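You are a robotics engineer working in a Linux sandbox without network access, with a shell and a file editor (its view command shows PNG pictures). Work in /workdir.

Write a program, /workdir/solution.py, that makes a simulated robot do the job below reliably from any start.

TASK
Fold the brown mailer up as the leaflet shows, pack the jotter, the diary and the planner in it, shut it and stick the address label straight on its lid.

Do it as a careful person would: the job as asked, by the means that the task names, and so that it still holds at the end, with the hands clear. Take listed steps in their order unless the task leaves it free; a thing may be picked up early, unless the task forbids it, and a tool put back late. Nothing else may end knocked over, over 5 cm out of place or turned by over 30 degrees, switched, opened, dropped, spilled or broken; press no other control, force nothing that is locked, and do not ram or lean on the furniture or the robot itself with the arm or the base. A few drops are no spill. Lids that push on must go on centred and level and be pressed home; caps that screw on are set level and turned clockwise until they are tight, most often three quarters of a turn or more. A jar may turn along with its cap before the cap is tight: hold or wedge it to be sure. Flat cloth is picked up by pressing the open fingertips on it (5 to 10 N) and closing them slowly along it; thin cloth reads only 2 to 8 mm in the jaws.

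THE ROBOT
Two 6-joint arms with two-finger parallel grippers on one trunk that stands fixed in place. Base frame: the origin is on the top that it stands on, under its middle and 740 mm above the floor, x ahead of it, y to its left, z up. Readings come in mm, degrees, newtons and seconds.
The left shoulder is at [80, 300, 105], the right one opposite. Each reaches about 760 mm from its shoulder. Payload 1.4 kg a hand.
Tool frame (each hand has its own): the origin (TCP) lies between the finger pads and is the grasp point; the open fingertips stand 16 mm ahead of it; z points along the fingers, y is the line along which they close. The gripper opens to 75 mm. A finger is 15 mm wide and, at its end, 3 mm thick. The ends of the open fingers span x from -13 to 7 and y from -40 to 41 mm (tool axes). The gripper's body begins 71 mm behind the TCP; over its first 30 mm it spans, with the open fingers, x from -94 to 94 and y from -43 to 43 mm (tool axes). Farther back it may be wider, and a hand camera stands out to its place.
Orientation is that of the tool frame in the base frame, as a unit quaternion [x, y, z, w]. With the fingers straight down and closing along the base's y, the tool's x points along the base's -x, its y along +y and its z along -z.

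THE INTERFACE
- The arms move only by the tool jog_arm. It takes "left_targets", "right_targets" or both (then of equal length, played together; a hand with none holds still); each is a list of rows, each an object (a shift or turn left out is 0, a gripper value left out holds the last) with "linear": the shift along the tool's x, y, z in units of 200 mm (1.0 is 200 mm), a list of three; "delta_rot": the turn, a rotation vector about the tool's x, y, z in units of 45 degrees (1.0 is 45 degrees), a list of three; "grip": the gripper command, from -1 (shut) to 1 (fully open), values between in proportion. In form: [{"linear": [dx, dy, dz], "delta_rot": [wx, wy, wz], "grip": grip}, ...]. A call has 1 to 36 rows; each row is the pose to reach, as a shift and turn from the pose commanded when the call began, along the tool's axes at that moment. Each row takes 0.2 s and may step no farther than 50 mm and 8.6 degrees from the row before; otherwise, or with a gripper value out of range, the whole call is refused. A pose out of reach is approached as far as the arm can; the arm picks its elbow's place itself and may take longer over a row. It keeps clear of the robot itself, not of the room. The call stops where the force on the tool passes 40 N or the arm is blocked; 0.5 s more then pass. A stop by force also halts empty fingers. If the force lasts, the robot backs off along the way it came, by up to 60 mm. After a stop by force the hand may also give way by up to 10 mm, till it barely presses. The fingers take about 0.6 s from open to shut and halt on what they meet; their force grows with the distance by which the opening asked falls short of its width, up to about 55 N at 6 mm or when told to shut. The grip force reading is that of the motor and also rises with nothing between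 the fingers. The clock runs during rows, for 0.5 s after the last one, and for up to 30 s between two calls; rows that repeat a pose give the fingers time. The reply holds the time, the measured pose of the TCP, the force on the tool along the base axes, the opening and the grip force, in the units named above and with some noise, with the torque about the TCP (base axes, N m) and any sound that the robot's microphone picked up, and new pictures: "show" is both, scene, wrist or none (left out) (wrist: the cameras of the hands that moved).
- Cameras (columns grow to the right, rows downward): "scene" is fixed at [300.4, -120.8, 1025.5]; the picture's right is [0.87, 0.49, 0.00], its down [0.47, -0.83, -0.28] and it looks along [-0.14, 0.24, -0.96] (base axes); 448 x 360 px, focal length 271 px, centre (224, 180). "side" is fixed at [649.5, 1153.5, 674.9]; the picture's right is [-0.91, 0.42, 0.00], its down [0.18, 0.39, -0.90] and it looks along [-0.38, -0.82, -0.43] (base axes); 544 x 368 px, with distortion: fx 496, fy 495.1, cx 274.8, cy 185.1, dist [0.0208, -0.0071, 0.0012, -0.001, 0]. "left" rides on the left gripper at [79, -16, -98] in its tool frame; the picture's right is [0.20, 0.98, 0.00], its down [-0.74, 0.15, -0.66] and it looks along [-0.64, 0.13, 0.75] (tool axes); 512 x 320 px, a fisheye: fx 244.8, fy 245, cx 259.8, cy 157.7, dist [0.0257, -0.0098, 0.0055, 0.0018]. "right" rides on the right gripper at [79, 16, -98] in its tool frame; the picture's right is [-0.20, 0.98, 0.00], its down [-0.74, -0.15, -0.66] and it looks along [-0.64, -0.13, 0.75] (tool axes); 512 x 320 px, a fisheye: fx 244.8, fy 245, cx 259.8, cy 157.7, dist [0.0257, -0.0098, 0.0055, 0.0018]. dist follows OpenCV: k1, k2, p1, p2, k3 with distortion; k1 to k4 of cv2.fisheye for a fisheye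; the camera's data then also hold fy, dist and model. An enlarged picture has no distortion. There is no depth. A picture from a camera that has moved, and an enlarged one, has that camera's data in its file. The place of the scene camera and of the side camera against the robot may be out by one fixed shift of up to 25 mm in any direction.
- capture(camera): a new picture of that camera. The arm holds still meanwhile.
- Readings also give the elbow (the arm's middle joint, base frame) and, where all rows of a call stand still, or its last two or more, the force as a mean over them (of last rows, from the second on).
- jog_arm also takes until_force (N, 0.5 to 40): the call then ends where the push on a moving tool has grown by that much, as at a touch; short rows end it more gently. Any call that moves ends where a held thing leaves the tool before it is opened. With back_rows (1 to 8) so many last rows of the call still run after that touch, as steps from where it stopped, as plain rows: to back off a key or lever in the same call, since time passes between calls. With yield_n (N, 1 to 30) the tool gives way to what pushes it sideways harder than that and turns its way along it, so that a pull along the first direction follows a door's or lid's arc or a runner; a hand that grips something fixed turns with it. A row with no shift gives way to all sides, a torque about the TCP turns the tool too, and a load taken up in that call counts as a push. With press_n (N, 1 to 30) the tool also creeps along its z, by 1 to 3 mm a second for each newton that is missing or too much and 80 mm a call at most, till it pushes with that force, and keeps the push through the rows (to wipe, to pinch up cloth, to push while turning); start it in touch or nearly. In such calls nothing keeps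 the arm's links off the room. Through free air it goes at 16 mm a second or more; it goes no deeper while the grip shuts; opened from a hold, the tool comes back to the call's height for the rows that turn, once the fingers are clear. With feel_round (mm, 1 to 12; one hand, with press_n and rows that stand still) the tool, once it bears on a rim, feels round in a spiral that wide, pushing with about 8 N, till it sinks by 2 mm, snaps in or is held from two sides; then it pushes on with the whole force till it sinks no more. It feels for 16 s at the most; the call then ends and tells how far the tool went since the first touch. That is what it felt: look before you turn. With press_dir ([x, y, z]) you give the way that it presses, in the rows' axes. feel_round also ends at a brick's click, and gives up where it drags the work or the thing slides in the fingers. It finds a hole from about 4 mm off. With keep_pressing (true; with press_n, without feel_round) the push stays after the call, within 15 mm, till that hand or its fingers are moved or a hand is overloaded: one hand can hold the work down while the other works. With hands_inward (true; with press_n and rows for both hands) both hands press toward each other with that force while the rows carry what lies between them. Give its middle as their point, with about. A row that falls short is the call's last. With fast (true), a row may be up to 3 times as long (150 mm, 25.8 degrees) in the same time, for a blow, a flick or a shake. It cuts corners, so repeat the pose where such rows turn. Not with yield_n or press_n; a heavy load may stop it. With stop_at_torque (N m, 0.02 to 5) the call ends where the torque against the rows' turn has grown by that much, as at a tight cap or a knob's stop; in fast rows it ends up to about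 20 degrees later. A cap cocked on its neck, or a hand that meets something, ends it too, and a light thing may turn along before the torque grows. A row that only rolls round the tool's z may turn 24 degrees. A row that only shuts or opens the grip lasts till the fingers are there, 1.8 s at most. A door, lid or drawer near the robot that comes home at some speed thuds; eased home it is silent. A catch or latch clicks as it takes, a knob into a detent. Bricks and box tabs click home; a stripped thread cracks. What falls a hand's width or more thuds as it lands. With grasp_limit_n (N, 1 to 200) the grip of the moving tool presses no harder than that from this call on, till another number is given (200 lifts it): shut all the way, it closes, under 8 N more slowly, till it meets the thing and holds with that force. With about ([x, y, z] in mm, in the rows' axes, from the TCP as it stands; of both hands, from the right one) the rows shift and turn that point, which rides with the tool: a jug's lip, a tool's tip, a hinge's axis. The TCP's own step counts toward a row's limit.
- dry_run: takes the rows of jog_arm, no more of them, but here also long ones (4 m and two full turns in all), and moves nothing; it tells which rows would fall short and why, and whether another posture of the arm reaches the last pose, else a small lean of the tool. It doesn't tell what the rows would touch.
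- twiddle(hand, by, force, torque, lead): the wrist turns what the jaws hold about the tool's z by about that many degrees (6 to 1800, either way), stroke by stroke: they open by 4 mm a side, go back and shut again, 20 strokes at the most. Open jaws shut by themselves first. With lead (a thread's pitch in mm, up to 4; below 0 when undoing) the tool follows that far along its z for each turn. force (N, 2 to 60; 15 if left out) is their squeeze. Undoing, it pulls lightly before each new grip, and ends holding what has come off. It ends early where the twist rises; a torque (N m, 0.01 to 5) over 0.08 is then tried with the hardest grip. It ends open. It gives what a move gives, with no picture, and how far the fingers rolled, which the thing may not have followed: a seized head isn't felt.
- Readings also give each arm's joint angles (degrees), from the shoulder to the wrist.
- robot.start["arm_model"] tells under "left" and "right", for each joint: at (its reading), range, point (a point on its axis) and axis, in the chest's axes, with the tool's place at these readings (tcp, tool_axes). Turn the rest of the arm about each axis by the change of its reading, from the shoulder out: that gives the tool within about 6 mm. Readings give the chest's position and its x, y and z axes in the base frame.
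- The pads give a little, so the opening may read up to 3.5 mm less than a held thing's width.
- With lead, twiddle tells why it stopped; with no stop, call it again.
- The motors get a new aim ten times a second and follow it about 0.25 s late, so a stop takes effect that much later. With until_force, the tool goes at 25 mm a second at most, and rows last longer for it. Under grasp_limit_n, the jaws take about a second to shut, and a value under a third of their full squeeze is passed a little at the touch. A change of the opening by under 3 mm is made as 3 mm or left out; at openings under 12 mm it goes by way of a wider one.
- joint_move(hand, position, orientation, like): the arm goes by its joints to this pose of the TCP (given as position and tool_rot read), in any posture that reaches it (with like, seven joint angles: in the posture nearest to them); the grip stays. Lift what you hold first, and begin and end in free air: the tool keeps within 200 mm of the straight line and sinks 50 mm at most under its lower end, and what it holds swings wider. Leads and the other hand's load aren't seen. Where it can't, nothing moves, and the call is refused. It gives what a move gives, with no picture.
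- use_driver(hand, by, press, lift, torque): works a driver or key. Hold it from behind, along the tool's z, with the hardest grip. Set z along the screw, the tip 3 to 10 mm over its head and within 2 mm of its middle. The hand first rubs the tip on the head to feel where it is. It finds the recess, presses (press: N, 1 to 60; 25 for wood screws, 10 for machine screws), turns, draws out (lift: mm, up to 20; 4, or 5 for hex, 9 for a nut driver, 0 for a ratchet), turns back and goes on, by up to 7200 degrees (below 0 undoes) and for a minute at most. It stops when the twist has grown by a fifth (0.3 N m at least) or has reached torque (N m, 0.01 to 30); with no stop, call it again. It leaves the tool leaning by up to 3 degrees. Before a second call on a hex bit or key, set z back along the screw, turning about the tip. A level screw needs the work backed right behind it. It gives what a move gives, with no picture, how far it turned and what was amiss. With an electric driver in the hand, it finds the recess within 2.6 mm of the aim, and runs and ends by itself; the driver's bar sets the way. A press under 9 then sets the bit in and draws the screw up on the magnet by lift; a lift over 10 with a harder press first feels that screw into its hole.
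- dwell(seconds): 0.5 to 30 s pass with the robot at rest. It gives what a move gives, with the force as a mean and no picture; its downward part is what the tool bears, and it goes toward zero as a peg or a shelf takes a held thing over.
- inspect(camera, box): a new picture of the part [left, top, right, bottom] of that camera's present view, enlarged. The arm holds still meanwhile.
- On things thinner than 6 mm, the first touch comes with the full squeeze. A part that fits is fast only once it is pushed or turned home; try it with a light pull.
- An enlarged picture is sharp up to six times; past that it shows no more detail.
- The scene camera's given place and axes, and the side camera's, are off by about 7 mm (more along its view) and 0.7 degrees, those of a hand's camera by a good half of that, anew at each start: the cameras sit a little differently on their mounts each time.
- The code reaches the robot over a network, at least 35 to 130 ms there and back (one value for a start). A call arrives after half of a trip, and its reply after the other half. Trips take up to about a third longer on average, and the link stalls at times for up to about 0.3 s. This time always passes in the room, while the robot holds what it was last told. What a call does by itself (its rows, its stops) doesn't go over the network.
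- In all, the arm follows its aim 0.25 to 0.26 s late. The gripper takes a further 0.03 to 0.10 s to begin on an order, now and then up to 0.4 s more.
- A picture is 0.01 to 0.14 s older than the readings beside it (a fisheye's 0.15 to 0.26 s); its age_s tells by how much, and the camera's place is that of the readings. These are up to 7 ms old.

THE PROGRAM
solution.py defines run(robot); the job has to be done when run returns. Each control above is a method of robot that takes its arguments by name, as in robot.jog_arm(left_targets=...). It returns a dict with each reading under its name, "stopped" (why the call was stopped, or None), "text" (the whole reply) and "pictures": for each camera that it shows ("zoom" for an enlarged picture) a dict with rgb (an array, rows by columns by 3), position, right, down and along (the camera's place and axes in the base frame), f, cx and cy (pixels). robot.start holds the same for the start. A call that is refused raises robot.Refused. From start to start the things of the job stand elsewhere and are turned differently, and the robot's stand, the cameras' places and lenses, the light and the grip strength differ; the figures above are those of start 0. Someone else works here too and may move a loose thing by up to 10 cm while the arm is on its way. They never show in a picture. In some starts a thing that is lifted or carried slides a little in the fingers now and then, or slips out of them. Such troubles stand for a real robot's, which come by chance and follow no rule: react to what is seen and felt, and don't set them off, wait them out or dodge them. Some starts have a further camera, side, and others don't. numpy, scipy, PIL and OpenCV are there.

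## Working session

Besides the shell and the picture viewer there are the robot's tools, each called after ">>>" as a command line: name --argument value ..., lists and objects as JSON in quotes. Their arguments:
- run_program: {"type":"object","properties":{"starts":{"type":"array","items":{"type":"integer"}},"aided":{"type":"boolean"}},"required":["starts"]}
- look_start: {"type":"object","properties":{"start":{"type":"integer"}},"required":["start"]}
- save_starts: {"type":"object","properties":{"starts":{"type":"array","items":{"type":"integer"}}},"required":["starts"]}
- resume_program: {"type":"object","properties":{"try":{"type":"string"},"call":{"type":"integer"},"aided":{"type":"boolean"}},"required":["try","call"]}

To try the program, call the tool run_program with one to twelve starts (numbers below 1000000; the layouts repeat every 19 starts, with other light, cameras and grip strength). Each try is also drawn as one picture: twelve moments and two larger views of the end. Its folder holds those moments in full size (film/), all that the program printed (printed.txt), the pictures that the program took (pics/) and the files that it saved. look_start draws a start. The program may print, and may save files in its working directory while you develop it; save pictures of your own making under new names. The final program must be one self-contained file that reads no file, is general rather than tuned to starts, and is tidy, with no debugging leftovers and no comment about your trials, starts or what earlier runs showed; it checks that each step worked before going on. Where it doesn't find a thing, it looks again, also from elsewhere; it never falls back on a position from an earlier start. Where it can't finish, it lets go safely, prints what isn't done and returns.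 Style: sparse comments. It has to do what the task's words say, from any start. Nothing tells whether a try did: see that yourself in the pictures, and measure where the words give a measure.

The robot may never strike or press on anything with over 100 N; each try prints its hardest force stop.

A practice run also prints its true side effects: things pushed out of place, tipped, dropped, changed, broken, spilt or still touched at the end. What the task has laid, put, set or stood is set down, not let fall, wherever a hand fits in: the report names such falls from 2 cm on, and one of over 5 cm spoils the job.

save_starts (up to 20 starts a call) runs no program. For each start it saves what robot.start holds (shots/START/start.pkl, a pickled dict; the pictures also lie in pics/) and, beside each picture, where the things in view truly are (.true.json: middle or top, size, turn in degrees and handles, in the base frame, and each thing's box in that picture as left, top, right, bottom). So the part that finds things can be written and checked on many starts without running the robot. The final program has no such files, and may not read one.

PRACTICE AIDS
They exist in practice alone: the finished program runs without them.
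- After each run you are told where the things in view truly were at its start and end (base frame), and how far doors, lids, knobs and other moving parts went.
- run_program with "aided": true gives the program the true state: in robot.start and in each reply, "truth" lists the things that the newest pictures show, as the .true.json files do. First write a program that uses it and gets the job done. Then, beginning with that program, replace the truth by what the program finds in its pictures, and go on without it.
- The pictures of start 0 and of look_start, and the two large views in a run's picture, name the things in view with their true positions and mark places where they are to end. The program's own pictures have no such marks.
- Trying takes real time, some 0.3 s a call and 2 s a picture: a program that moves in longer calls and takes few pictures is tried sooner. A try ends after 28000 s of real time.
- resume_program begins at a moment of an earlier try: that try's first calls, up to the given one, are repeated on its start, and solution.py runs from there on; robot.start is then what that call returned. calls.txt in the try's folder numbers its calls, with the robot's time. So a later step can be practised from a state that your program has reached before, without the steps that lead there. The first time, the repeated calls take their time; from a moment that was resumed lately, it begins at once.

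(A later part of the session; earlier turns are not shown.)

```bash
cd /workdir && cat src/camera.py src/fit.py src/eyes.py src/dev.py src/dev2.py mk.py lg.sh
```

```text
def log_colour(rgb):
    """Red over green, green over blue, and brightness, all as logarithms."""
    f = np.log(cv2.GaussianBlur(np.asarray(rgb, np.float32), (0, 0), 0.8) + 8)
    return np.dstack([f[..., 0] - f[..., 1], f[..., 1] - f[..., 2], f[..., 1]])


def colour_cast(rgb):
    tints = log_colour(rgb)[..., :2].reshape(-1, 2)
    grey = np.zeros(2)
    for reach in (0.16, 0.1, 0.06):
        grey = np.median(tints[np.linalg.norm(tints - grey, axis=1) < reach], 0)
    return grey


class View:
    """A picture with its camera. T takes camera axes (right, down, along) to the base frame."""

    def __init__(self, pic, grey=(0, 0)):
        self.rgb = np.asarray(pic['rgb'])
        axes = np.column_stack([pic['right'], pic['down'], pic['along']])
        self.T = self.given = pose(pic['position'], Rot.from_matrix(axes).as_matrix())
        self.f = vec(pic['f'], pic.get('fy', pic['f']))
        self.c = vec(pic['cx'], pic['cy']) - 0.5
        self.model, self.dist = pic.get('model'), pic.get('dist')
        colour = log_colour(self.rgb)
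        self.tint, self.light = colour[..., :2] - np.float32(grey), np.ascontiguousarray(colour[..., 2])
        self.brown = self.tint @ np.float32(BROWN / (BROWN @ BROWN))
        astray = np.abs(self.tint @ np.float32(unit(BROWN[::-1] * (1, -1))))
        self.card = np.clip(np.minimum((self.brown - 0.35) / 0.35, (0.11 - astray) / 0.04), 0, 1)
        self.clear = (self.rgb.max(2) > 14).astype(np.float32)

    def project(self, P, T=None):
        p = apply(inv(self.T if T is None else T), P)
        x, y, z = p[..., 0], p[..., 1], p[..., 2]
        if self.model == 'fisheye':
            r = np.hypot(x, y) + 1e-9
            a = np.minimum(np.arctan2(r, z), 1.6)
            k = a * (1 + sum(d * a ** (2 * i + 2) for i, d in enumerate(self.dist))) / r
            u, v = k * x, k * y
        else:
            u, v = x / np.maximum(z, 1), y / np.maximum(z, 1)
        return np.stack([u, v], -1) * self.f + self.c

    def sample(self, image, uv):
        uv = np.clip(uv, -1e4, 1e4).astype(np.float32)
        flat = uv.reshape(-1, uv.shape[-2], 2)
        return cv2.remap(image, flat[..., 0], flat[..., 1], cv2.INTER_LINEAR).reshape(uv.shape[:-1] + image.shape[2:])

    def hide(self, balls):
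        """Marks what lies behind the balls as not seen."""
        turn = np.linspace(0, 2 * math.pi, 12, endpoint=False)[:, None]
        for *centre, r in balls:
            ray = centre - self.T[:3, 3]
            if ray @ self.T[:3, 2] > r:
                a = unit(np.cross(ray, self.T[:3, 0]))
                ring = centre + r * (np.cos(turn) * a + np.sin(turn) * np.cross(unit(ray), a))
                cv2.fillConvexPoly(self.clear, np.clip(self.project(ring), -5e3, 5e3).round().astype(np.int32), 0)
def silhouette(view, C, M, folds, shrink):
    """The mailer as the camera at C would see it, in a picture made so many times smaller."""
    h, w = view.card.shape
    image = np.zeros((h, w), np.uint8)
    for name, T in panel_poses(M, folds).items():
        uv = np.clip(view.project(apply(T, CORNERS[name]), C), -2e3, 2e3)
        cv2.fillPoly(image, [np.round(uv * 16).astype(np.int32)], 255, cv2.LINE_AA, 4)
    return reduced(image, shrink).astype(np.float32) / 255


def reduced(image, shrink):
    return cv2.resize(image, None, fx=1 / shrink, fy=1 / shrink, interpolation=cv2.INTER_AREA)


def align(view, state, n, blurs=(20, 10, 4)):
    """Lays the silhouette on the brown in the picture. state(u) gives camera, mailer and folds for n unit errors."""
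    u = np.zeros(n)
    for blur in blurs:
        shrink = max(2, blur // 2)
        card, clear = reduced(view.card, shrink), reduced(view.clear, shrink)

        def errors(u):
            image = (silhouette(view, *state(u), shrink) - card) * clear
            return np.r_[cv2.GaussianBlur(image, (0, 0), blur / shrink).ravel() * shrink / 8, 0.5 * u]

        u = descend(errors, u, 8, 0.05 + blur / 100)
    return u


def descend(errors, u, rounds, step):
    e = errors(u)
    for _ in range(rounds):
        J = np.column_stack([(errors(u + d) - e) / step for d in step * np.eye(len(u))])
        move = -np.linalg.solve(J.T @ J, J.T @ e)
        trials = [(errors(u + k * move), k) for k in (0.5, 1, 2)]
        better, k = min(trials, key=lambda t: t[0] @ t[0])
        if better @ better >= e @ e:
            break
        u, e = u + k * move, better
        if np.abs(k * move).max() < 0.02:
            break
    return u


def overlap(view, C, M, folds):
    """How much of the mailer's silhouette is in sight, and how much of that is brown."""
    model = silhouette(view, C, M, folds, 2)
    seen = model * reduced(view.clear, 2)
    return seen.sum() / (model.sum() + 1), (seen * reduced(view.card, 2)).sum() / (seen.sum() + 1)


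def first_card(poses, eye, P):
    """How far beyond each point the ray from the eye first meets card: below 0 in front of it, inf for none."""
    rays = P - eye
    length = np.linalg.norm(rays, axis=1)
    nearest = np.full(len(P), np.inf)
    for name, T in poses.items():
        e, d = apply(inv(T), eye), rays @ T[:3, :3]
        t = (CARD / 2 - e[2]) / np.where(np.abs(d[:, 2]) < 1e-6, 1e-6, d[:, 2])
        hit = inside(PANELS[name][3], e + t[:, None] * d) & (t > 0)
        nearest = np.where(hit, np.minimum(nearest, (t - 1) * length), nearest)
    return nearest


class Edges:
    """The mailer's outline against what is not card, as expected in a view and as found there."""

    def __init__(self, view, C, M, folds, reach):
        self.view, eye, poses = view, C[:3, 3], panel_poses(M, folds)
        local, owner, P, N, along = [], [], [], [], []
        for i, (name, T) in enumerate(poses.items()):
            points, normals, _ = RIMS[name]
            e = apply(inv(T), eye)
            points = points + np.outer((((e - points) * normals).sum(1) > 0) != (e[2] > CARD / 2), CARD * EZ)
            local.append(points)
            owner += [i] * len(points)
            P.append(apply(T, points))
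            N.append(normals @ T[:3, :3].T)
            along.append(np.cross(normals, EZ) @ T[:3, :3].T)
        local, owner, P, N, along = np.vstack(local), np.array(owner), np.vstack(P), np.vstack(N), np.vstack(along)
        out = np.cross(along, P - eye)
        out *= (np.sign((out * N).sum(1)) / np.linalg.norm(out, axis=1))[:, None]
        keep = np.isinf(first_card(poses, eye, P + 2.5 * out)) & np.isinf(first_card(poses, eye, P + 6 * out))
        keep &= np.isfinite(first_card(poses, eye, P - 5 * out))
        uv = view.project(P, C)
        n = view.project(P + along, C) - uv
        n = n[:, ::-1] * (1, -1) / (np.linalg.norm(n, axis=1)[:, None] + 1e-9)
        scale = ((view.project(P + out, C) - uv) * n).sum(1)
        n *= np.sign(scale)[:, None]
        keep &= view.sample(view.clear, uv[:, None] + np.array([-4, 0, 4])[:, None] * n[:, None]).min(1) > 0.9
        self.expected, t = int(keep.sum()), np.arange(-reach - 2, reach + 2.1, 0.5)
        line = uv[:, None] + t[:, None] * n[:, None]
        brown = np.clip(view.sample(view.brown, line), -0.2, 1.3)
        drop, t = (brown[:, :-8] - brown[:, 8:]) * (view.sample(view.clear, line[:, 4:-4]) > 0.9), t[4:-4]
        at = (drop * (1 - 0.3 * (t / reach) ** 2)).argmax(1)
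        peak = drop[np.arange(len(at)), at]
        weight = np.maximum(drop - 0.6 * peak[:, None], 0) * (np.abs(t - t[at, None]) < 3) + 1e-9
        keep &= peak > 0.35
        self.found = (uv + ((weight * t).sum(1) / weight.sum(1))[:, None] * n)[keep]
        self.local, self.owner, self.normals, self.scale = local[keep], owner[keep], n[keep], np.abs(scale[keep])

    def errors(self, C, poses):
        """In pixels."""
        T = np.array(list(poses.values()))[self.owner]
        P = np.einsum('nij,nj->ni', T[:, :3, :3], self.local) + T[:, :3, 3]
        return ((self.view.project(P, C) - self.found) * self.normals).sum(1)


def tamed(e, scale):
    return np.sign(e) * scale * np.sqrt(np.log1p((e / scale) ** 2))


def refine(view, state, u, reaches=(8, 4, 3)):
    for reach in reaches:
        edges = Edges(view, *state(u), reach)

        def errors(u):
            C, M, folds = state(u)
            return np.r_[tamed(edges.errors(C, panel_poses(M, folds)), reach / 4) / 2, u]

        u = descend(errors, u, 5, 0.002)
    C, M, folds = state(u)
    edges.good = int((np.abs(edges.errors(C, panel_poses(M, folds))) < 1.3).sum())
    return u, edges


def nudged(T, u):
    return pose(T[:3, 3] + u[:3], from_rotvec(u[3:]) @ T[:3, :3])
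BOOK = vec(54, 85, 16)
ARM_ERRORS = np.array([1, 1.5, 1.5, 2, 3, 4, 7, 7, 5, 0.5, 0.8, 3, 3, 7, 0.4, 0.4, 0.4])
SCENE_ERRORS = vec(15, 15, 18, 0.7, 0.7, 0.7)


class Eyes:
    def __init__(self, rig):
        self.rig, pictures = rig, rig.start['pictures']
        self.grey = {name: colour_cast(pic['rgb']) for name, pic in pictures.items()}
        self.wide, self.scene_fix = View(pictures['scene']), np.eye(4)
        self.cameras = {arm: inv(arm.shown) @ View(pictures[arm.side]).T for arm in rig.arms}
        self.fixed = np.vstack([[(0, 0, 10, 58)], [(0, 0, z, 38) for z in range(30, 800, 35)], *rig.columns.values()])

    def scene(self, points=None, border=25):
        """The scene camera's picture, enlarged around the points."""
        if points is None:
            pic = self.rig.call('capture', camera='scene')['pictures']['scene']
        else:
            uv = self.wide.project(points, self.scene_fix @ self.wide.T)
            size = vec(*self.wide.card.shape[::-1])
            half = size * np.clip(((np.ptp(uv, axis=0) + border * self.wide.f / 500) / size).max(), 1 / 6, 1) / 2
            centre = np.clip((uv.min(0) + uv.max(0)) / 2, half, size - half)
            box = np.r_[centre - half, centre + half].round().astype(int).tolist()
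            pic = self.rig.call('inspect', camera='scene', box=box)['pictures']['zoom']
        view = View(pic, self.grey['scene'])
        view.T = self.scene_fix @ view.given
        view.hide(np.vstack([self.fixed] + [arm.balls() + (0, 0, 0, 8) for arm in self.rig.arms]))
        return view

    def hand(self, arm):
        view = View(self.rig.call('capture', camera=arm.side)['pictures'][arm.side], self.grey[arm.side])
        view.arm, view.q, view.T = arm, arm.q, self.camera(arm, arm.q)
        own = moved(arm.T, hand_balls(arm.side, arm.opening)[:26]) + (0, 0, 0, 3)
        view.hide(np.vstack([self.fixed, own, arm.other.balls() + (0, 0, 0, 8)]))
        return view

    def camera(self, arm, q):
        return arm.forward(q) @ self.cameras[arm] @ arm.mount

    def viewpoints(self, arm, M, count):
        """Postures, as unlike as may be, in which the hand camera looks down at the blank."""
        angles = np.random.default_rng(0).uniform((0, 0, 0, 200, -70, -70), (360, 65, 360, 400, 70, 70), (20000, 6))
        C = np.tile(np.eye(4), (len(angles), 1, 1))
        C[:, :3, :3] = Rot.from_euler('ZYZ', angles[:, :3], degrees=True).as_matrix() @ DOWN
        C[:, :3, 3] = M[:3, 3] + np.c_[angles[:, 4:], np.zeros(len(C))] - angles[:, 3:4] * C[:, :3, 2]
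        T = C @ inv(self.cameras[arm])
        q, margin = arm.solve(T)
        q = q[(margin > 8) & (T[:, 2, 3] > 70) & (T[:, 2, 2] < 0) & (T[:, 0, 3] > 170) & (C[:, 2, 3] > 150)][:400]
        q = q[arm.clearance(q, self.rig.solids()) > 38]
        picked = [arm.q]
        for _ in range(min(count, len(q))):
            picked.append(q[np.linalg.norm((q[:, None] - picked) * (2, 1, 1, 1, 1, 0.5), axis=2).min(1).argmax()])
        todo, at = picked[1:], arm.q
        while todo:
            at = todo.pop(int(np.argmin([np.linalg.norm((p - at) * arm.SPEED) for p in todo])))
            yield arm.forward(at)

    def adjust(self, M, scene, sights, u):
        """Fits the errors of both arms and of the cameras so that all pictures of the flat blank agree."""
        def take(u):
            for arm, p in zip(self.rig.arms, u[:34].reshape(2, -1) * ARM_ERRORS):
                arm.offsets, arm.mount = p[:6], pose(p[11:14], from_rotvec(p[14:]))
                arm.place = pose(arm.kin.foot + p[6:9], from_rotvec((*p[9:11], 0))) @ pose(-arm.kin.foot)
            self.scene_fix = nudged(scene.view.given, u[34:40] * SCENE_ERRORS) @ inv(scene.view.given)
            return M @ flat_pose(*u[40:] * self.freedom)

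        def errors(u):
            poses = dict.fromkeys(PANELS, take(u))
            parts = [e.errors(self.camera(e.view.arm, e.view.q), poses) for e in sights]
            return np.concatenate([tamed(e, 2) / 5 for e in parts]
                                  + [tamed(scene.errors(self.scene_fix @ scene.view.given, poses), 1) / 1.5, u])

        u = descend(errors, u, 12, 0.002)
        return u, take(u)

    freedom = vec(50, 50, 10)

    def table_edge(self, views):
        """Where, ahead of the robot, all pictures show a straight border in the table's plane."""
        xs, ys = np.arange(280.0, 480.0), np.arange(-250.0, 500.0, 5)
        best = []
        for slant in np.linspace(-0.024, 0.024, 9):
            grid = np.stack(np.broadcast_arrays(xs[:, None] + slant * (ys - 100), ys, 0.0), -1)
            score = np.zeros(len(xs) - 4)
            for view in views:
                uv = view.project(grid)
                light, seen = view.sample(view.light, uv), view.sample(view.clear * (view.card < 0.3), uv) > 0.9
                step = np.clip(light[4:] - light[:-4], -0.15, 0.15) * (seen[4:] & seen[:-4])
                score += np.abs(step.reshape(len(score), -1, 10).sum(2)).sum(1)
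            best.append(((score - np.median(score)).max(), xs[score.argmax() + 2]))
        return max(best)[1]
import pickle, io, os, time


class Recorder:
    def __init__(self, robot):
        self.r = robot
        self.start = robot.start
        self.Refused = robot.Refused
        self.log = [('start', {}, self.slim(robot.start))]
        self.last = robot.start
        self.n = 0
        self.out = open('log.txt', 'w')

    def slim(self, r):
        r = dict(r)
        if r.get('pictures'):
            r['pictures'] = {c: {k: v for k, v in p.items() if k != 'rgb'} for c, p in r['pictures'].items()}
        return r

    def __getattr__(self, name):
        def call(**kw):
            self.n += 1
            r = getattr(self.r, name)(**kw)
            self.log.append((name, kw, self.slim(r)))
            self.last = r
            return r
        return call

    def say(self, *a):
        print(f'[{self.n + OFFSET}]', *[np.round(x, 1).tolist() if isinstance(x, np.ndarray) else round(x, 1) if isinstance(x, float) else x for x in a], file=self.out, flush=True)

    def close(self):
        pickle.dump(self.log, open('log.pkl', 'wb'))
        self.out.close()


def short_truth(r):
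    out = []
    for t in r.get('truth', []):
        n = t['name']
        if n == 'brown mailer':
            out.insert(0, f"M{[int(v) for v in t['centre']]} yaw{t['yaw']:.0f} tilt{t['tilt']}")
        elif n.startswith('brown mailer') and 'now' in t:
            if abs(t['now']) > 0.6:
                out.append(''.join(w[0] for w in n.split()[2:]).upper() + f"={t['now']:.0f}")
    return ' '.join(out)
import base64, traceback
TRUE_NAMES = {'front wall': 'front', 'back wall': 'back', 'lid': 'lid', 'tuck': 'tuck', 'lid tuck': 'tuck', 'tuck flap': 'tuck'}
for _w, _s in (('right', '+'), ('left', '-')):
    for _a, _b in (('front ear', 'front ear'), ('back ear', 'back ear'), ('outer wall', 'outer'), ('wall top', 'top'), ('inner wall', 'inner'), ('lid wing', 'wing')):
        TRUE_NAMES[f'{_w} {_a}'] = _b + _s


def true_state(truth, M0, folds0):
    folds, lines, centre, yaw = dict(folds0), [], None, None
    for t in truth:
        n = t['name']
        if n == 'brown mailer':
            centre, yaw = np.array(t['centre']), t['yaw'] - 90
        elif n.startswith('brown mailer') and 'now' in t:
            k = TRUE_NAMES.get(n[13:]) or ('tuck' if 'tuck' in n else 'lid')
            folds[k] = t['now']
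            lines.append((k, np.array(t['pivot']), np.array(t['axis'])))

    def make(p):
        return pose(p[:3], from_rotvec(p[3:]) @ M0[:3, :3])

    def errors(p):
        M = make(p)
        P = panel_poses(M, folds)
        out = [0.01 * (p[:3] - M0[:3, 3]), 0.01 * p[3:]]
        if centre is not None:
            out.append(apply(M, (0, 0, 1.5)) - centre)
        for k, pivot, axis in lines:
            parent, point, a, _ = PANELS[k]
            a = P[parent][:3, :3] @ a
            out += [np.cross(apply(P[parent], (*point, 1.5)) - pivot, a), 80 * (a - axis)]
        return np.concatenate(out)
    fit = least_squares(errors, np.r_[M0[:3, 3], 0.01, 0.01, 0.01], loss='soft_l1')
    return make(fit.x), folds, [l[0] for l in lines]



def brief(folds, names=None):
    return ' '.join(f"{''.join(w[0] for w in k.split())}{k[-1] if k[-1] in '+-' else ''}={v:.0f}".replace('t=', 'tk=') for k, v in folds.items() if abs(v) > 2 and (names is None or k in names))


def where(M):
    tilt = rotvec(level(M)[:3, :3].T @ M[:3, :3])
    return f'({M[0, 3]:.0f},{M[1, 3]:.0f},{M[2, 3]:.0f}) {wrap(yaw_of(M)):.0f} t{tilt[0]:.0f},{tilt[1]:.0f}'


class DevJob(Job):
    def __init__(self, robot):
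        self.say, self.shots, self.gauge = robot.say, [], np.eye(4)
        super().__init__(robot)

    def note(self, *a):
        self.say('#', *a)

    def call(self, name, **kw):
        r = super().call(name, **kw)
        if r.get('truth'):
            self.truth = r['truth']
        if name in ('jog_arm', 'joint_move'):
            extra = {k[:20]: str(v)[:90] for k, v in r.items() if not k.startswith(('left_', 'right_', 'stops so', 'stopped in', 'chest', 'text', 'truth', 'pictures', 'clock', 'left joints', 'right joints')) and v}
            for h in self.arms:
                if h.side + '_targets' in kw or kw.get('hand') == h.side:
                    self.say('!' if extra else h.side[0], r['clock'], np.round(h.T[:3, 3]).astype(int), 'e', np.round(h.T[:3, 3] - h.goal[:3, 3]).astype(int), round(gap(h.T, h.goal)[1]), 'F', np.round(h.force).astype(int), 'o', h.opening, extra or '')
        return r

    def thing(self, name):
        return next((t for t in self.truth if t['name'] == name), None)

    def survey(self):
        super().survey()
        self.eyes.scene()
        t = self.thing('brown mailer')
        self.gauge = self.M @ inv(flat_pose(*t['centre'][:2], t['yaw'] - 90))
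        self.note('gauge', where(self.gauge))

    def find_books(self):
        self.eyes.scene()
        for n in ('jotter', 'diary', 'planner'):
            t = self.thing(n)
            self.books[n] = self.gauge @ flat_pose(*t['centre'][:2], t['yaw'], t['centre'][2] - 8)

    def look(self, *free, tilted=False):
        P = np.vstack([apply(T, CORNERS[n]) for n, T in panel_poses(self.M, self.folds).items()])
        view = self.eyes.scene(P)
        before = self.M, dict(self.folds)
        M, folds, names = true_state(self.truth, inv(self.gauge) @ self.M, self.folds)
        self.M, self.folds = self.gauge @ M, folds
        self.note('look', self.robot.n + OFFSET + 1, 'was', where(before[0]), 'is', where(self.M), brief(folds, names))
        self.shots.append(dict(n=self.robot.n + OFFSET + 1, stage=self.stage, T=view.T, clear=np.packbits(view.clear > .5), grey=self.eyes.grey['scene'], before=before, M=self.M, folds=dict(folds), names=names, free=free, tilted=tilted))

    KEEP = ('offsets', 'place', 'mount', 'told', 'goal', 'load', 'shown', 'q', 'opening', 'force')

    def state(self):
        own = {k: v for k, v in self.__dict__.items() if k not in ('robot', 'start', 'left', 'right', 'arms', 'eyes', 'say', 'shots', 'reply', 'truth')}
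        return pickle.dumps((own, [{k: getattr(a, k) for k in self.KEEP} for a in self.arms], self.eyes.scene_fix))

    def restore(self, data):
        own, arms, self.eyes.scene_fix = pickle.loads(data)
        self.__dict__.update(own)
        for a, d in zip(self.arms, arms):
            a.__dict__.update(d)


def run(robot):
    rec = Recorder(robot)
    saved, job = {}, None
    if RESUME:
        rec.start = pickle.loads(base64.b64decode(FIRST))
        for p in rec.start['pictures'].values():
            p['rgb'] = cv2.imdecode(p['rgb'], 1)
    try:
        job = DevJob(rec)
        if RESUME:
            job.restore(base64.b64decode(RESUME))
        for i, (step, *args) in enumerate(job.steps()):
            if i < BEGIN:
                continue
            saved[i] = (rec.n + OFFSET, job.state())
            if i >= END:
                break
            job.stage = step.__name__ + str(args or '')
            rec.say('#### stage', i, job.stage)
            step(*args)
        else:
            saved[i + 1] = (rec.n + OFFSET, job.state())
    except Exception:
        rec.say('#', traceback.format_exc()[-500:])
        print('EXC')
    finally:
        first = {k: v for k, v in rec.start.items() if k != 'truth'}
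        first['pictures'] = {c: {**p, 'rgb': cv2.imencode('.jpg', np.asarray(p['rgb']))[1]} for c, p in first['pictures'].items()}
        pickle.dump((saved, first, job.shots if job else []), open('ck.pkl', 'wb'))
        rec.close()
"""mk.py [end] | mk.py run begin [end] : dev build"""
import sys,pickle,base64,glob,py_compile
a=[x for x in sys.argv[1:] if not x.endswith('.py')]; extra=''.join('\n\n'+open(x).read() for x in sys.argv[1:] if x.endswith('.py'))
head='RESUME=FIRST=None; OFFSET=BEGIN=0; END=%d\n'%(int(a[0]) if len(a)==1 else 99)
if len(a)>=2:
    d=sorted(glob.glob(f'runs/{a[0]}*'))[-1]; saved,first,_=pickle.load(open(d+'/ck.pkl','rb')); n,state=saved[int(a[1])]
    head=f'RESUME={base64.b64encode(state)!r}\nFIRST={base64.b64encode(pickle.dumps(first))!r}\nOFFSET={n}; BEGIN={a[1]}; END={a[2] if len(a)>2 else 99}\n'
    print('try',d[5:],'call',n)
open('solution.py','w').write(head+'\n\n'.join(open(f'src/{f}.py').read() for f in 'base kin solids mailer camera fit arm eyes job dev dev2'.split())+extra)
py_compile.compile('solution.py',doraise=True)
#!/bin/bash
# lg.sh [run] : notes and stops of a run
cd /workdir; for d in $(ls -d runs/${1:-$(ls runs | sort -V | tail -1 | cut -c1-3)}*); do echo $d; grep -v '^\[[0-9]*\] [lr] ' $d/log.txt | cut -c1-${W:-230}; done
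```

>>> resume_program --try "034_start1" --call 114 --aided true

```text
start 1: the program ran to its end; ended at 428 s after 47 calls; force stops 0; side effects: order front is still touched; picture: runs/038_start1/film.png
truly, at the start (base frame, mm): brown mailer middle [240.0, 153.0, 2.0], turned 84.0 degrees; jotter middle [303.0, -129.0, 8.0], turned 105.0 degrees; brown mailer inside top [236.0, 154.0, 3.0], turned 84.0 degrees; diary middle [193.0, -196.0, 8.0], turned 93.0 degrees; planner middle [83.0, -112.0, 8.0], turned 106.0 degrees; address label middle [217.0, 475.0, 75.0], turned 107.0 degrees; brown mailer right front ear middle [341.0, 265.0, 2.0], turned to -0.0 degrees (shut 90.0, open 0.0); spare roller middle [258.0, -350.0, 17.0], turned 90.0 degrees; brown mailer right wall top middle [256.0, 319.0, 2.0], turned to 0.0 degrees (shut 90.0, open 0.0); brown mailer right outer wall middle [253.0, 284.0, 2.0], turned to -0.0 degrees (shut 90.0, open 0.0); brown mailer right inner wall middle [259.0, 354.0, 2.0], turned to 0.0 degrees (shut 90.0, open 0.0); brown mailer front wall middle [331.0, 144.0, 2.0], turned to 0.0 degrees (shut 90.0, open 0.0); brown mailer right back ear middle [162.0, 283.0, 2.0], turned to 0.0 degrees (shut 90.0, open 0.0); nylon spacer middle [198.0, -500.0, 122.0], turned 90.0 degrees; rubber roller middle [198.0, -500.0, 145.0], turned 90.0 degrees; worn roller middle [198.0, -500.0, 99.0], turned 90.0 degrees
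truly, at the end (base frame, mm): brown mailer middle [274.0, 138.0, 2.0], turned 95.0 degrees; jotter middle [336.0, -486.0, 8.0], turned 90.0 degrees; brown mailer inside top [270.0, 138.0, 3.0], turned 95.0 degrees; diary middle [338.0, -403.0, 8.0], turned 90.0 degrees; planner middle [338.0, -316.0, 8.0], turned 89.0 degrees; address label middle [217.0, 475.0, 75.0], turned 107.0 degrees; brown mailer right front ear middle [331.0, 264.0, 32.0], turned to -10.7 degrees (shut 90.0, open 0.0); brown mailer front wall middle [336.0, 143.0, 34.0], turned to 84.9 degrees (shut 90.0, open 0.0); brown mailer left inner wall middle [291.0, -63.0, 2.0], turned to 0.2 degrees (shut 90.0, open 0.0); brown mailer right outer wall middle [264.0, 269.0, 2.0], turned to 0.2 degrees (shut 90.0, open 0.0); brown mailer left wall top middle [288.0, -28.0, 2.0], turned to 0.4 degrees (shut 90.0, open 0.0); brown mailer left back ear middle [237.0, 34.0, 40.0], turned to 76.6 degrees (shut 90.0, open 0.0); brown mailer left lid wing middle [177.0, 19.0, 115.0], turned to 0.1 degrees (shut 90.0, open 0.0); brown mailer left outer wall middle [285.0, 8.0, 2.0], turned to -0.0 degrees (shut 90.0, open 0.0); brown mailer right wall top middle [261.0, 304.0, 2.0], turned to 0.7 degrees (shut 90.0, open 0.0); brown mailer left front ear middle [351.0, 23.0, 32.0], turned to -10.7 degrees (shut 90.0, open 0.0)
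truly, parts that move: brown mailer right front ear turns from 90 (shut) to 0 (open) degrees: -0 at the start, -29.4 to -0 on the way, -10.7 at the end; brown mailer right wall top turns from 90 (shut) to 0 (open) degrees: 0 at the start, 0 to 2 on the way, 0.7 at the end; brown mailer right outer wall turns from 90 (shut) to 0 (open) degrees: -0 at the start, -0 to 4.7 on the way, 0.2 at the end; brown mailer right inner wall turns from 90 (shut) to 0 (open) degrees: 0 at the start, 0 to 1.7 on the way, 0.9 at the end; brown mailer front wall turns from 90 (shut) to 0 (open) degrees: 0 at the start, 0 to 148.7 on the way, 84.9 at the end; brown mailer right back ear turns from 90 (shut) to 0 (open) degrees: 0 at the start, -10.8 to 0.8 on the way, -10.7 at the end; brown mailer left front ear turns from 90 (shut) to 0 (open) degrees: -1.4 at the start, -29.4 to -1.3 on the way, -10.7 at the end; brown mailer right lid wing turns from 90 (shut) to 0 (open) degrees: 0.1 at the start, 0.1 to 1 on the way, 1 at the end
```

```bash
cd /workdir && ./lg.sh | sed 's/was.*is //'; grep -n '^\[' runs/038_start1/log.txt | cut -c1-140 | tail -52
```

```text
runs/038_start1
[114] #### stage 4 set_front
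[115] # look 116 (345,167,1) -20 t-0,-0 
[123] #### stage 5 raise_back
[125] # look 126 (352,148,69) 0 t-20,-6 fe+=-14 o+=5 fe-=-14 f=84
[139] # look 140 (280,129,32) -9 t0,32 fe-=-7 f=88 b=145 o-=5 be-=-19 l=-4
[145] #### stage 6 hold_for[-1]
[146] # look 147 (279,118,1) -10 t0,0 fe-=-11
[153] #### stage 7 fold_ear[-1, 'back']
[154] # look 155 (273,146,0) 5 t-0,-0 fe+=-11 fe-=-11 f=85 b=83 be+=-11 l=-4
[161] # look 162 (272,146,0) 5 t0,-0 fe+=-11 fe-=-11 f=85 be-=77
1:[114] #### stage 4 set_front
2:[115] # look 116 was (344,163,0) -21 t-0,0 is (345,167,1) -20 t-0,-0 
3:[116] l 261.5 [469, 540, 188] e [-1, 0, -2] 0 F [2, 1, 1] o 60.0 
4:[117] l 268.0 [449, 190, 98] e [2, 0, 0] 1 F [6, -1, 2] o 60.0 
5:[118] l 269.8 [438, 182, 47] e [3, 0, 1] 0 F [-4, 1, -1] o 60.0 
6:[119] l 270.9 [432, 184, 49] e [-3, 2, 3] 1 F [4, -1, 4] o 2.2 
7:[120] l 272.9 [419, 185, 49] e [0, 2, 3] 1 F [-2, 0, 4] o 2.2 
8:[121] l 276.4 [380, 182, 41] e [10, -1, 19] 4 F [-2, -1, 11] o 3.4 
9:[123] l 305.1 [418, 184, 49] e [7, 1, 2] 1 F [-3, 1, 2] o 2.4 
10:[123] #### stage 5 raise_back
11:[124] l 307.9 [413, 212, 107] e [2, 1, -2] 1 F [0, 0, 0] o 2.4 
12:[125] # look 126 was (352,150,75) 0 t-20,-6 is (352,148,69) 0 t-20,-6 fe+=-14 o+=5 fe-=-14 f=84
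13:[126] r 308.8 [498, -270, 193] e [-2, 0, 3] 0 F [-2, 0, -3] o 55.2 
14:[127] r 318.8 [219, 18, 148] e [-16, 34, 32] 14 F [1, 0, 1] o 55.2 
15:[128] r 320.6 [241, -14, 121] e [5, 3, 5] 1 F [1, -1, 1] o 55.2 
16:[129] r 321.6 [236, -14, 120] e [0, 2, 4] 1 F [1, 0, -1] o 55.2 
17:[130] r 322.5 [236, -13, 121] e [1, 3, 5] 1 F [1, 1, -2] o 55.2 
18:[131] r 324.1 [251, 19, 105] e [0, 0, 0] 0 F [0, -2, 2] o 55.2 
19:[132] r 325.2 [252, 20, 105] e [1, 1, -1] 0 F [-1, 0, 0] o 1.9 
20:[133] l 326.4 [413, 212, 108] e [2, 1, -1] 1 F [-2, 0, -1] o 50.4 
21:[134] l 327.7 [413, 240, 155] e [2, 0, 0] 0 F [0, 0, -1] o 50.4 
22:[135] l 335.3 [220, 720, 228] e [0, 0, -2] 0 F [0, 0, -2] o 50.4 
23:[136] r 338.2 [277, -2, 90] e [-1, -1, -2] 1 F [-3, -1, 0] o 1.9 
24:[137] r 346.0 [247, -5, 72] e [-2, 1, 10] 23 F [-2, -1, 4] o 1.9 
25:[138] r 347.6 [254, 1, 76] e [5, 6, 14] 9 F [0, -1, 8] o 2.2 
26:[139] # look 140 was (285,119,23) -12 t0,23 is (280,129,32) -9 t0,32 fe-=-7 f=88 b=145 o-=5 be-=-19 l=-4
27:[141] r 381.9 [199, 0, 56] e [-1, -1, -2] 1 F [1, 2, 0] o 1.9 
28:[142] r 382.9 [199, 1, 56] e [-1, 0, -1] 1 F [0, -1, 1] o 40.1 
29:[143] r 384.2 [191, -44, 75] e [-2, 1, -2] 0 F [1, 3, 0] o 40.1 
30:[144] r 391.8 [499, -270, 194] e [-1, 0, 4] 0 F [-2, -1, -1] o 40.1 
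31:[145] r 392.8 [500, -271, 190] e [0, -1, 0] 0 F [0, -1, 0] o 40.1 
32:[145] #### stage 6 hold_for[-1]
33:[146] # look 147 was (280,120,0) -12 t0,0 is (279,118,1) -10 t0,0 fe-=-11
34:[147] l 393.6 [220, 720, 229] e [0, 0, -1] 0 F [-1, -6, -4] o 60.5 
35:[148] l 401.4 [358, 192, 102] e [-1, 1, 2] 0 F [0, 0, 0] o 60.5 
36:[149] l 402.3 [359, 191, 99] e [0, -1, 0] 0 F [0, 1, 1] o 60.5 
37:[150] l 404.1 [351, 177, 48] e [0, -1, 1] 0 F [-1, 0, 2] o 60.5 
38:[151] l 405.2 [351, 177, 47] e [0, -1, 1] 0 F [-2, 1, 1] o 2.2 
39:[152] l 407.0 [331, 222, 47] e [0, -1, 1] 0 F [3, 0, 5] o 2.2 
40:[153] l 407.8 [331, 222, 46] e [0, -1, 2] 0 F [2, -1, 10] o 2.2 
41:[153] #### stage 7 fold_ear[-1, 'back']
42:[154] # look 155 was (275,145,0) 5 t0,0 is (273,146,0) 5 t-0,-0 fe+=-11 fe-=-11 f=85 b=83 be+=-11 l=-4
43:[155] r 408.8 [500, -271, 190] e [0, -1, 0] 0 F [-2, 0, -2] o 0.0 
44:[156] r 415.8 [193, -47, 70] e [-1, 0, -2] 0 F [4, 1, 1] o 0.0 
45:[157] r 417.5 [196, -3, 46] e [-1, 0, -1] 0 F [-2, -6, 4] o 0.0 
46:[158] r 424.7 [245, 69, 53] e [2, 0, -1] 0 F [-2, -2, 0] o 0.0 
47:[159] r 426.6 [250, 5, 53] e [2, 0, 0] 0 F [3, 2, 0] o 0.0 
48:[160] r 428.2 [258, -53, 90] e [0, 0, -1] 0 F [4, 1, 0] o 0.0 
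49:[161] # look 162 was (273,146,0) 5 t-0,-0 is (272,146,0) 5 t0,-0 fe+=-11 fe-=-11 f=85 be-=77
```

View /workdir/runs/038_start1/film.png

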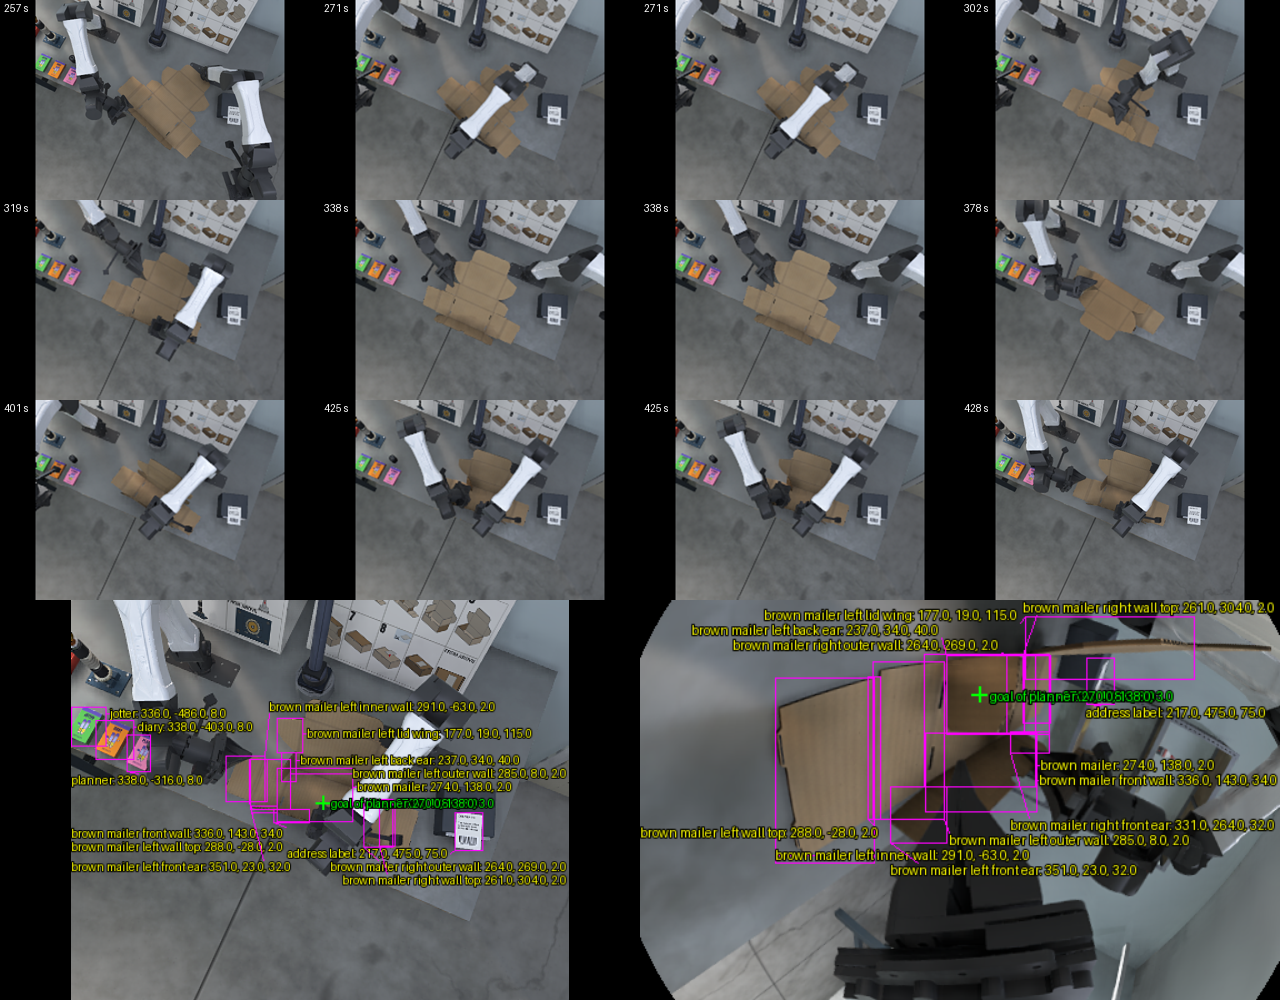

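```bash
cd /workdir && python3 mk.py 038 8 11
```

```text
try 038_start1 call 161
```

>>> resume_program --try "038_start1" --call 161 --aided true

```text
start 1: the program ran to its end; ended at 502 s after 32 calls; force stops 0; side effects: order left inner is still touched; picture: runs/039_start1/film.png
truly, at the start (base frame, mm): brown mailer middle [240.0, 153.0, 2.0], turned 84.0 degrees; jotter middle [303.0, -129.0, 8.0], turned 105.0 degrees; brown mailer inside top [236.0, 154.0, 3.0], turned 84.0 degrees; diary middle [193.0, -196.0, 8.0], turned 93.0 degrees; planner middle [83.0, -112.0, 8.0], turned 106.0 degrees; address label middle [217.0, 475.0, 75.0], turned 107.0 degrees; brown mailer right front ear middle [341.0, 265.0, 2.0], turned to -0.0 degrees (shut 90.0, open 0.0); spare roller middle [258.0, -350.0, 17.0], turned 90.0 degrees; brown mailer right wall top middle [256.0, 319.0, 2.0], turned to 0.0 degrees (shut 90.0, open 0.0); brown mailer right outer wall middle [253.0, 284.0, 2.0], turned to -0.0 degrees (shut 90.0, open 0.0); brown mailer right inner wall middle [259.0, 354.0, 2.0], turned to 0.0 degrees (shut 90.0, open 0.0); brown mailer front wall middle [331.0, 144.0, 2.0], turned to 0.0 degrees (shut 90.0, open 0.0); brown mailer right back ear middle [162.0, 283.0, 2.0], turned to 0.0 degrees (shut 90.0, open 0.0); nylon spacer middle [198.0, -500.0, 122.0], turned 90.0 degrees; rubber roller middle [198.0, -500.0, 145.0], turned 90.0 degrees; worn roller middle [198.0, -500.0, 99.0], turned 90.0 degrees
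truly, at the end (base frame, mm): brown mailer middle [267.0, 145.0, 2.0], turned 61.0 degrees; jotter middle [336.0, -486.0, 8.0], turned 90.0 degrees; diary middle [338.0, -403.0, 8.0], turned 90.0 degrees; planner middle [338.0, -316.0, 8.0], turned 89.0 degrees; address label middle [217.0, 475.0, 75.0], turned 107.0 degrees; brown mailer left inner wall middle [220.0, 61.0, 75.0], turned to 70.7 degrees (shut 90.0, open 0.0); brown mailer left front ear middle [254.0, 40.0, 38.0], turned to 83.3 degrees (shut 90.0, open 0.0); brown mailer left wall top middle [204.0, 34.0, 63.0], turned to 29.5 degrees (shut 90.0, open 0.0); brown mailer right front ear middle [388.0, 216.0, 31.0], turned to -10.8 degrees (shut 90.0, open 0.0); brown mailer left outer wall middle [211.0, 47.0, 31.0], turned to 63.1 degrees (shut 90.0, open 0.0); brown mailer front wall middle [325.0, 113.0, 33.0], turned to 77.4 degrees (shut 90.0, open 0.0); brown mailer left back ear middle [181.0, 79.0, 39.0], turned to 80.1 degrees (shut 90.0, open 0.0); brown mailer right outer wall middle [331.0, 259.0, 2.0], turned to 0.5 degrees (shut 90.0, open 0.0); brown mailer left lid wing middle [129.0, 95.0, 119.0], turned to 0.1 degrees (shut 90.0, open 0.0); brown mailer right wall top middle [349.0, 290.0, 2.0], turned to 1.2 degrees (shut 90.0, open 0.0); brown mailer back wall middle [208.0, 178.0, 33.0], turned to 74.4 degrees (shut 90.0, open 0.0)
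truly, parts that move: brown mailer right front ear turns from 90 (shut) to 0 (open) degrees: -0 at the start, -29.4 to -0 on the way, -10.8 at the end; brown mailer right wall top turns from 90 (shut) to 0 (open) degrees: 0 at the start, 0 to 2 on the way, 1.2 at the end; brown mailer right outer wall turns from 90 (shut) to 0 (open) degrees: -0 at the start, -0 to 4.7 on the way, 0.5 at the end; brown mailer right inner wall turns from 90 (shut) to 0 (open) degrees: 0 at the start, 0 to 1.7 on the way, 1.3 at the end; brown mailer front wall turns from 90 (shut) to 0 (open) degrees: 0 at the start, 0 to 148.7 on the way, 77.4 at the end; brown mailer right back ear turns from 90 (shut) to 0 (open) degrees: 0 at the start, -10.8 to 0.8 on the way, -9.2 at the end; brown mailer left front ear turns from 90 (shut) to 0 (open) degrees: -1.4 at the start, -29.4 to 148.1 on the way, 83.3 at the end; brown mailer right lid wing turns from 90 (shut) to 0 (open) degrees: 0.1 at the start, 0.1 to 1 on the way, 0.9 at the end
```

```bash
cd /workdir && ./lg.sh | sed 's/was.*is //'
```

```text
runs/039_start1
[161] #### stage 8 fold_ear[-1, 'front']
[162] # look 163 (272,146,0) 5 t0,-0 fe+=-11 fe-=-11 f=85 be-=77
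[168] # look 169 (271,146,0) 5 t0,-0 fe+=-11 fe-=83 f=85 be-=76 be+=-11
[168] #### stage 9 raise_flap[-1]
[170] # look 171 (276,147,33) 6 t-10,-7 fe+=-11 o+=4 fe-=83 f=78 be-=76
[176] # look 177 (276,144,2) 5 t-1,-0 fe+=-11 fe-=83 f=78 o-=47 be-=77 be+=-9
[179] #### stage 10 roll_side[-1]
[180] # look 181 (266,152,0) -29 t-0,-0 fe+=-11 fe-=83 f=78 b=74 be+=-9 l=-4
[184] # look 185 (266,152,0) -29 t-0,0 fe+=-11 fe-=93 i-=7 t-=9 f=78 o-=91 be-=92
[187] # look 188 (266,155,0) -29 t0,0 fe+=-11 fe-=90 i-=115 t-=24 f=77 b=74 o-=90 be-=89
[193] # look 194 (265,153,0) -29 t-0,-1 fe+=-11 fe-=83 i-=71 t-=30 f=77 o-=63 be-=80
```

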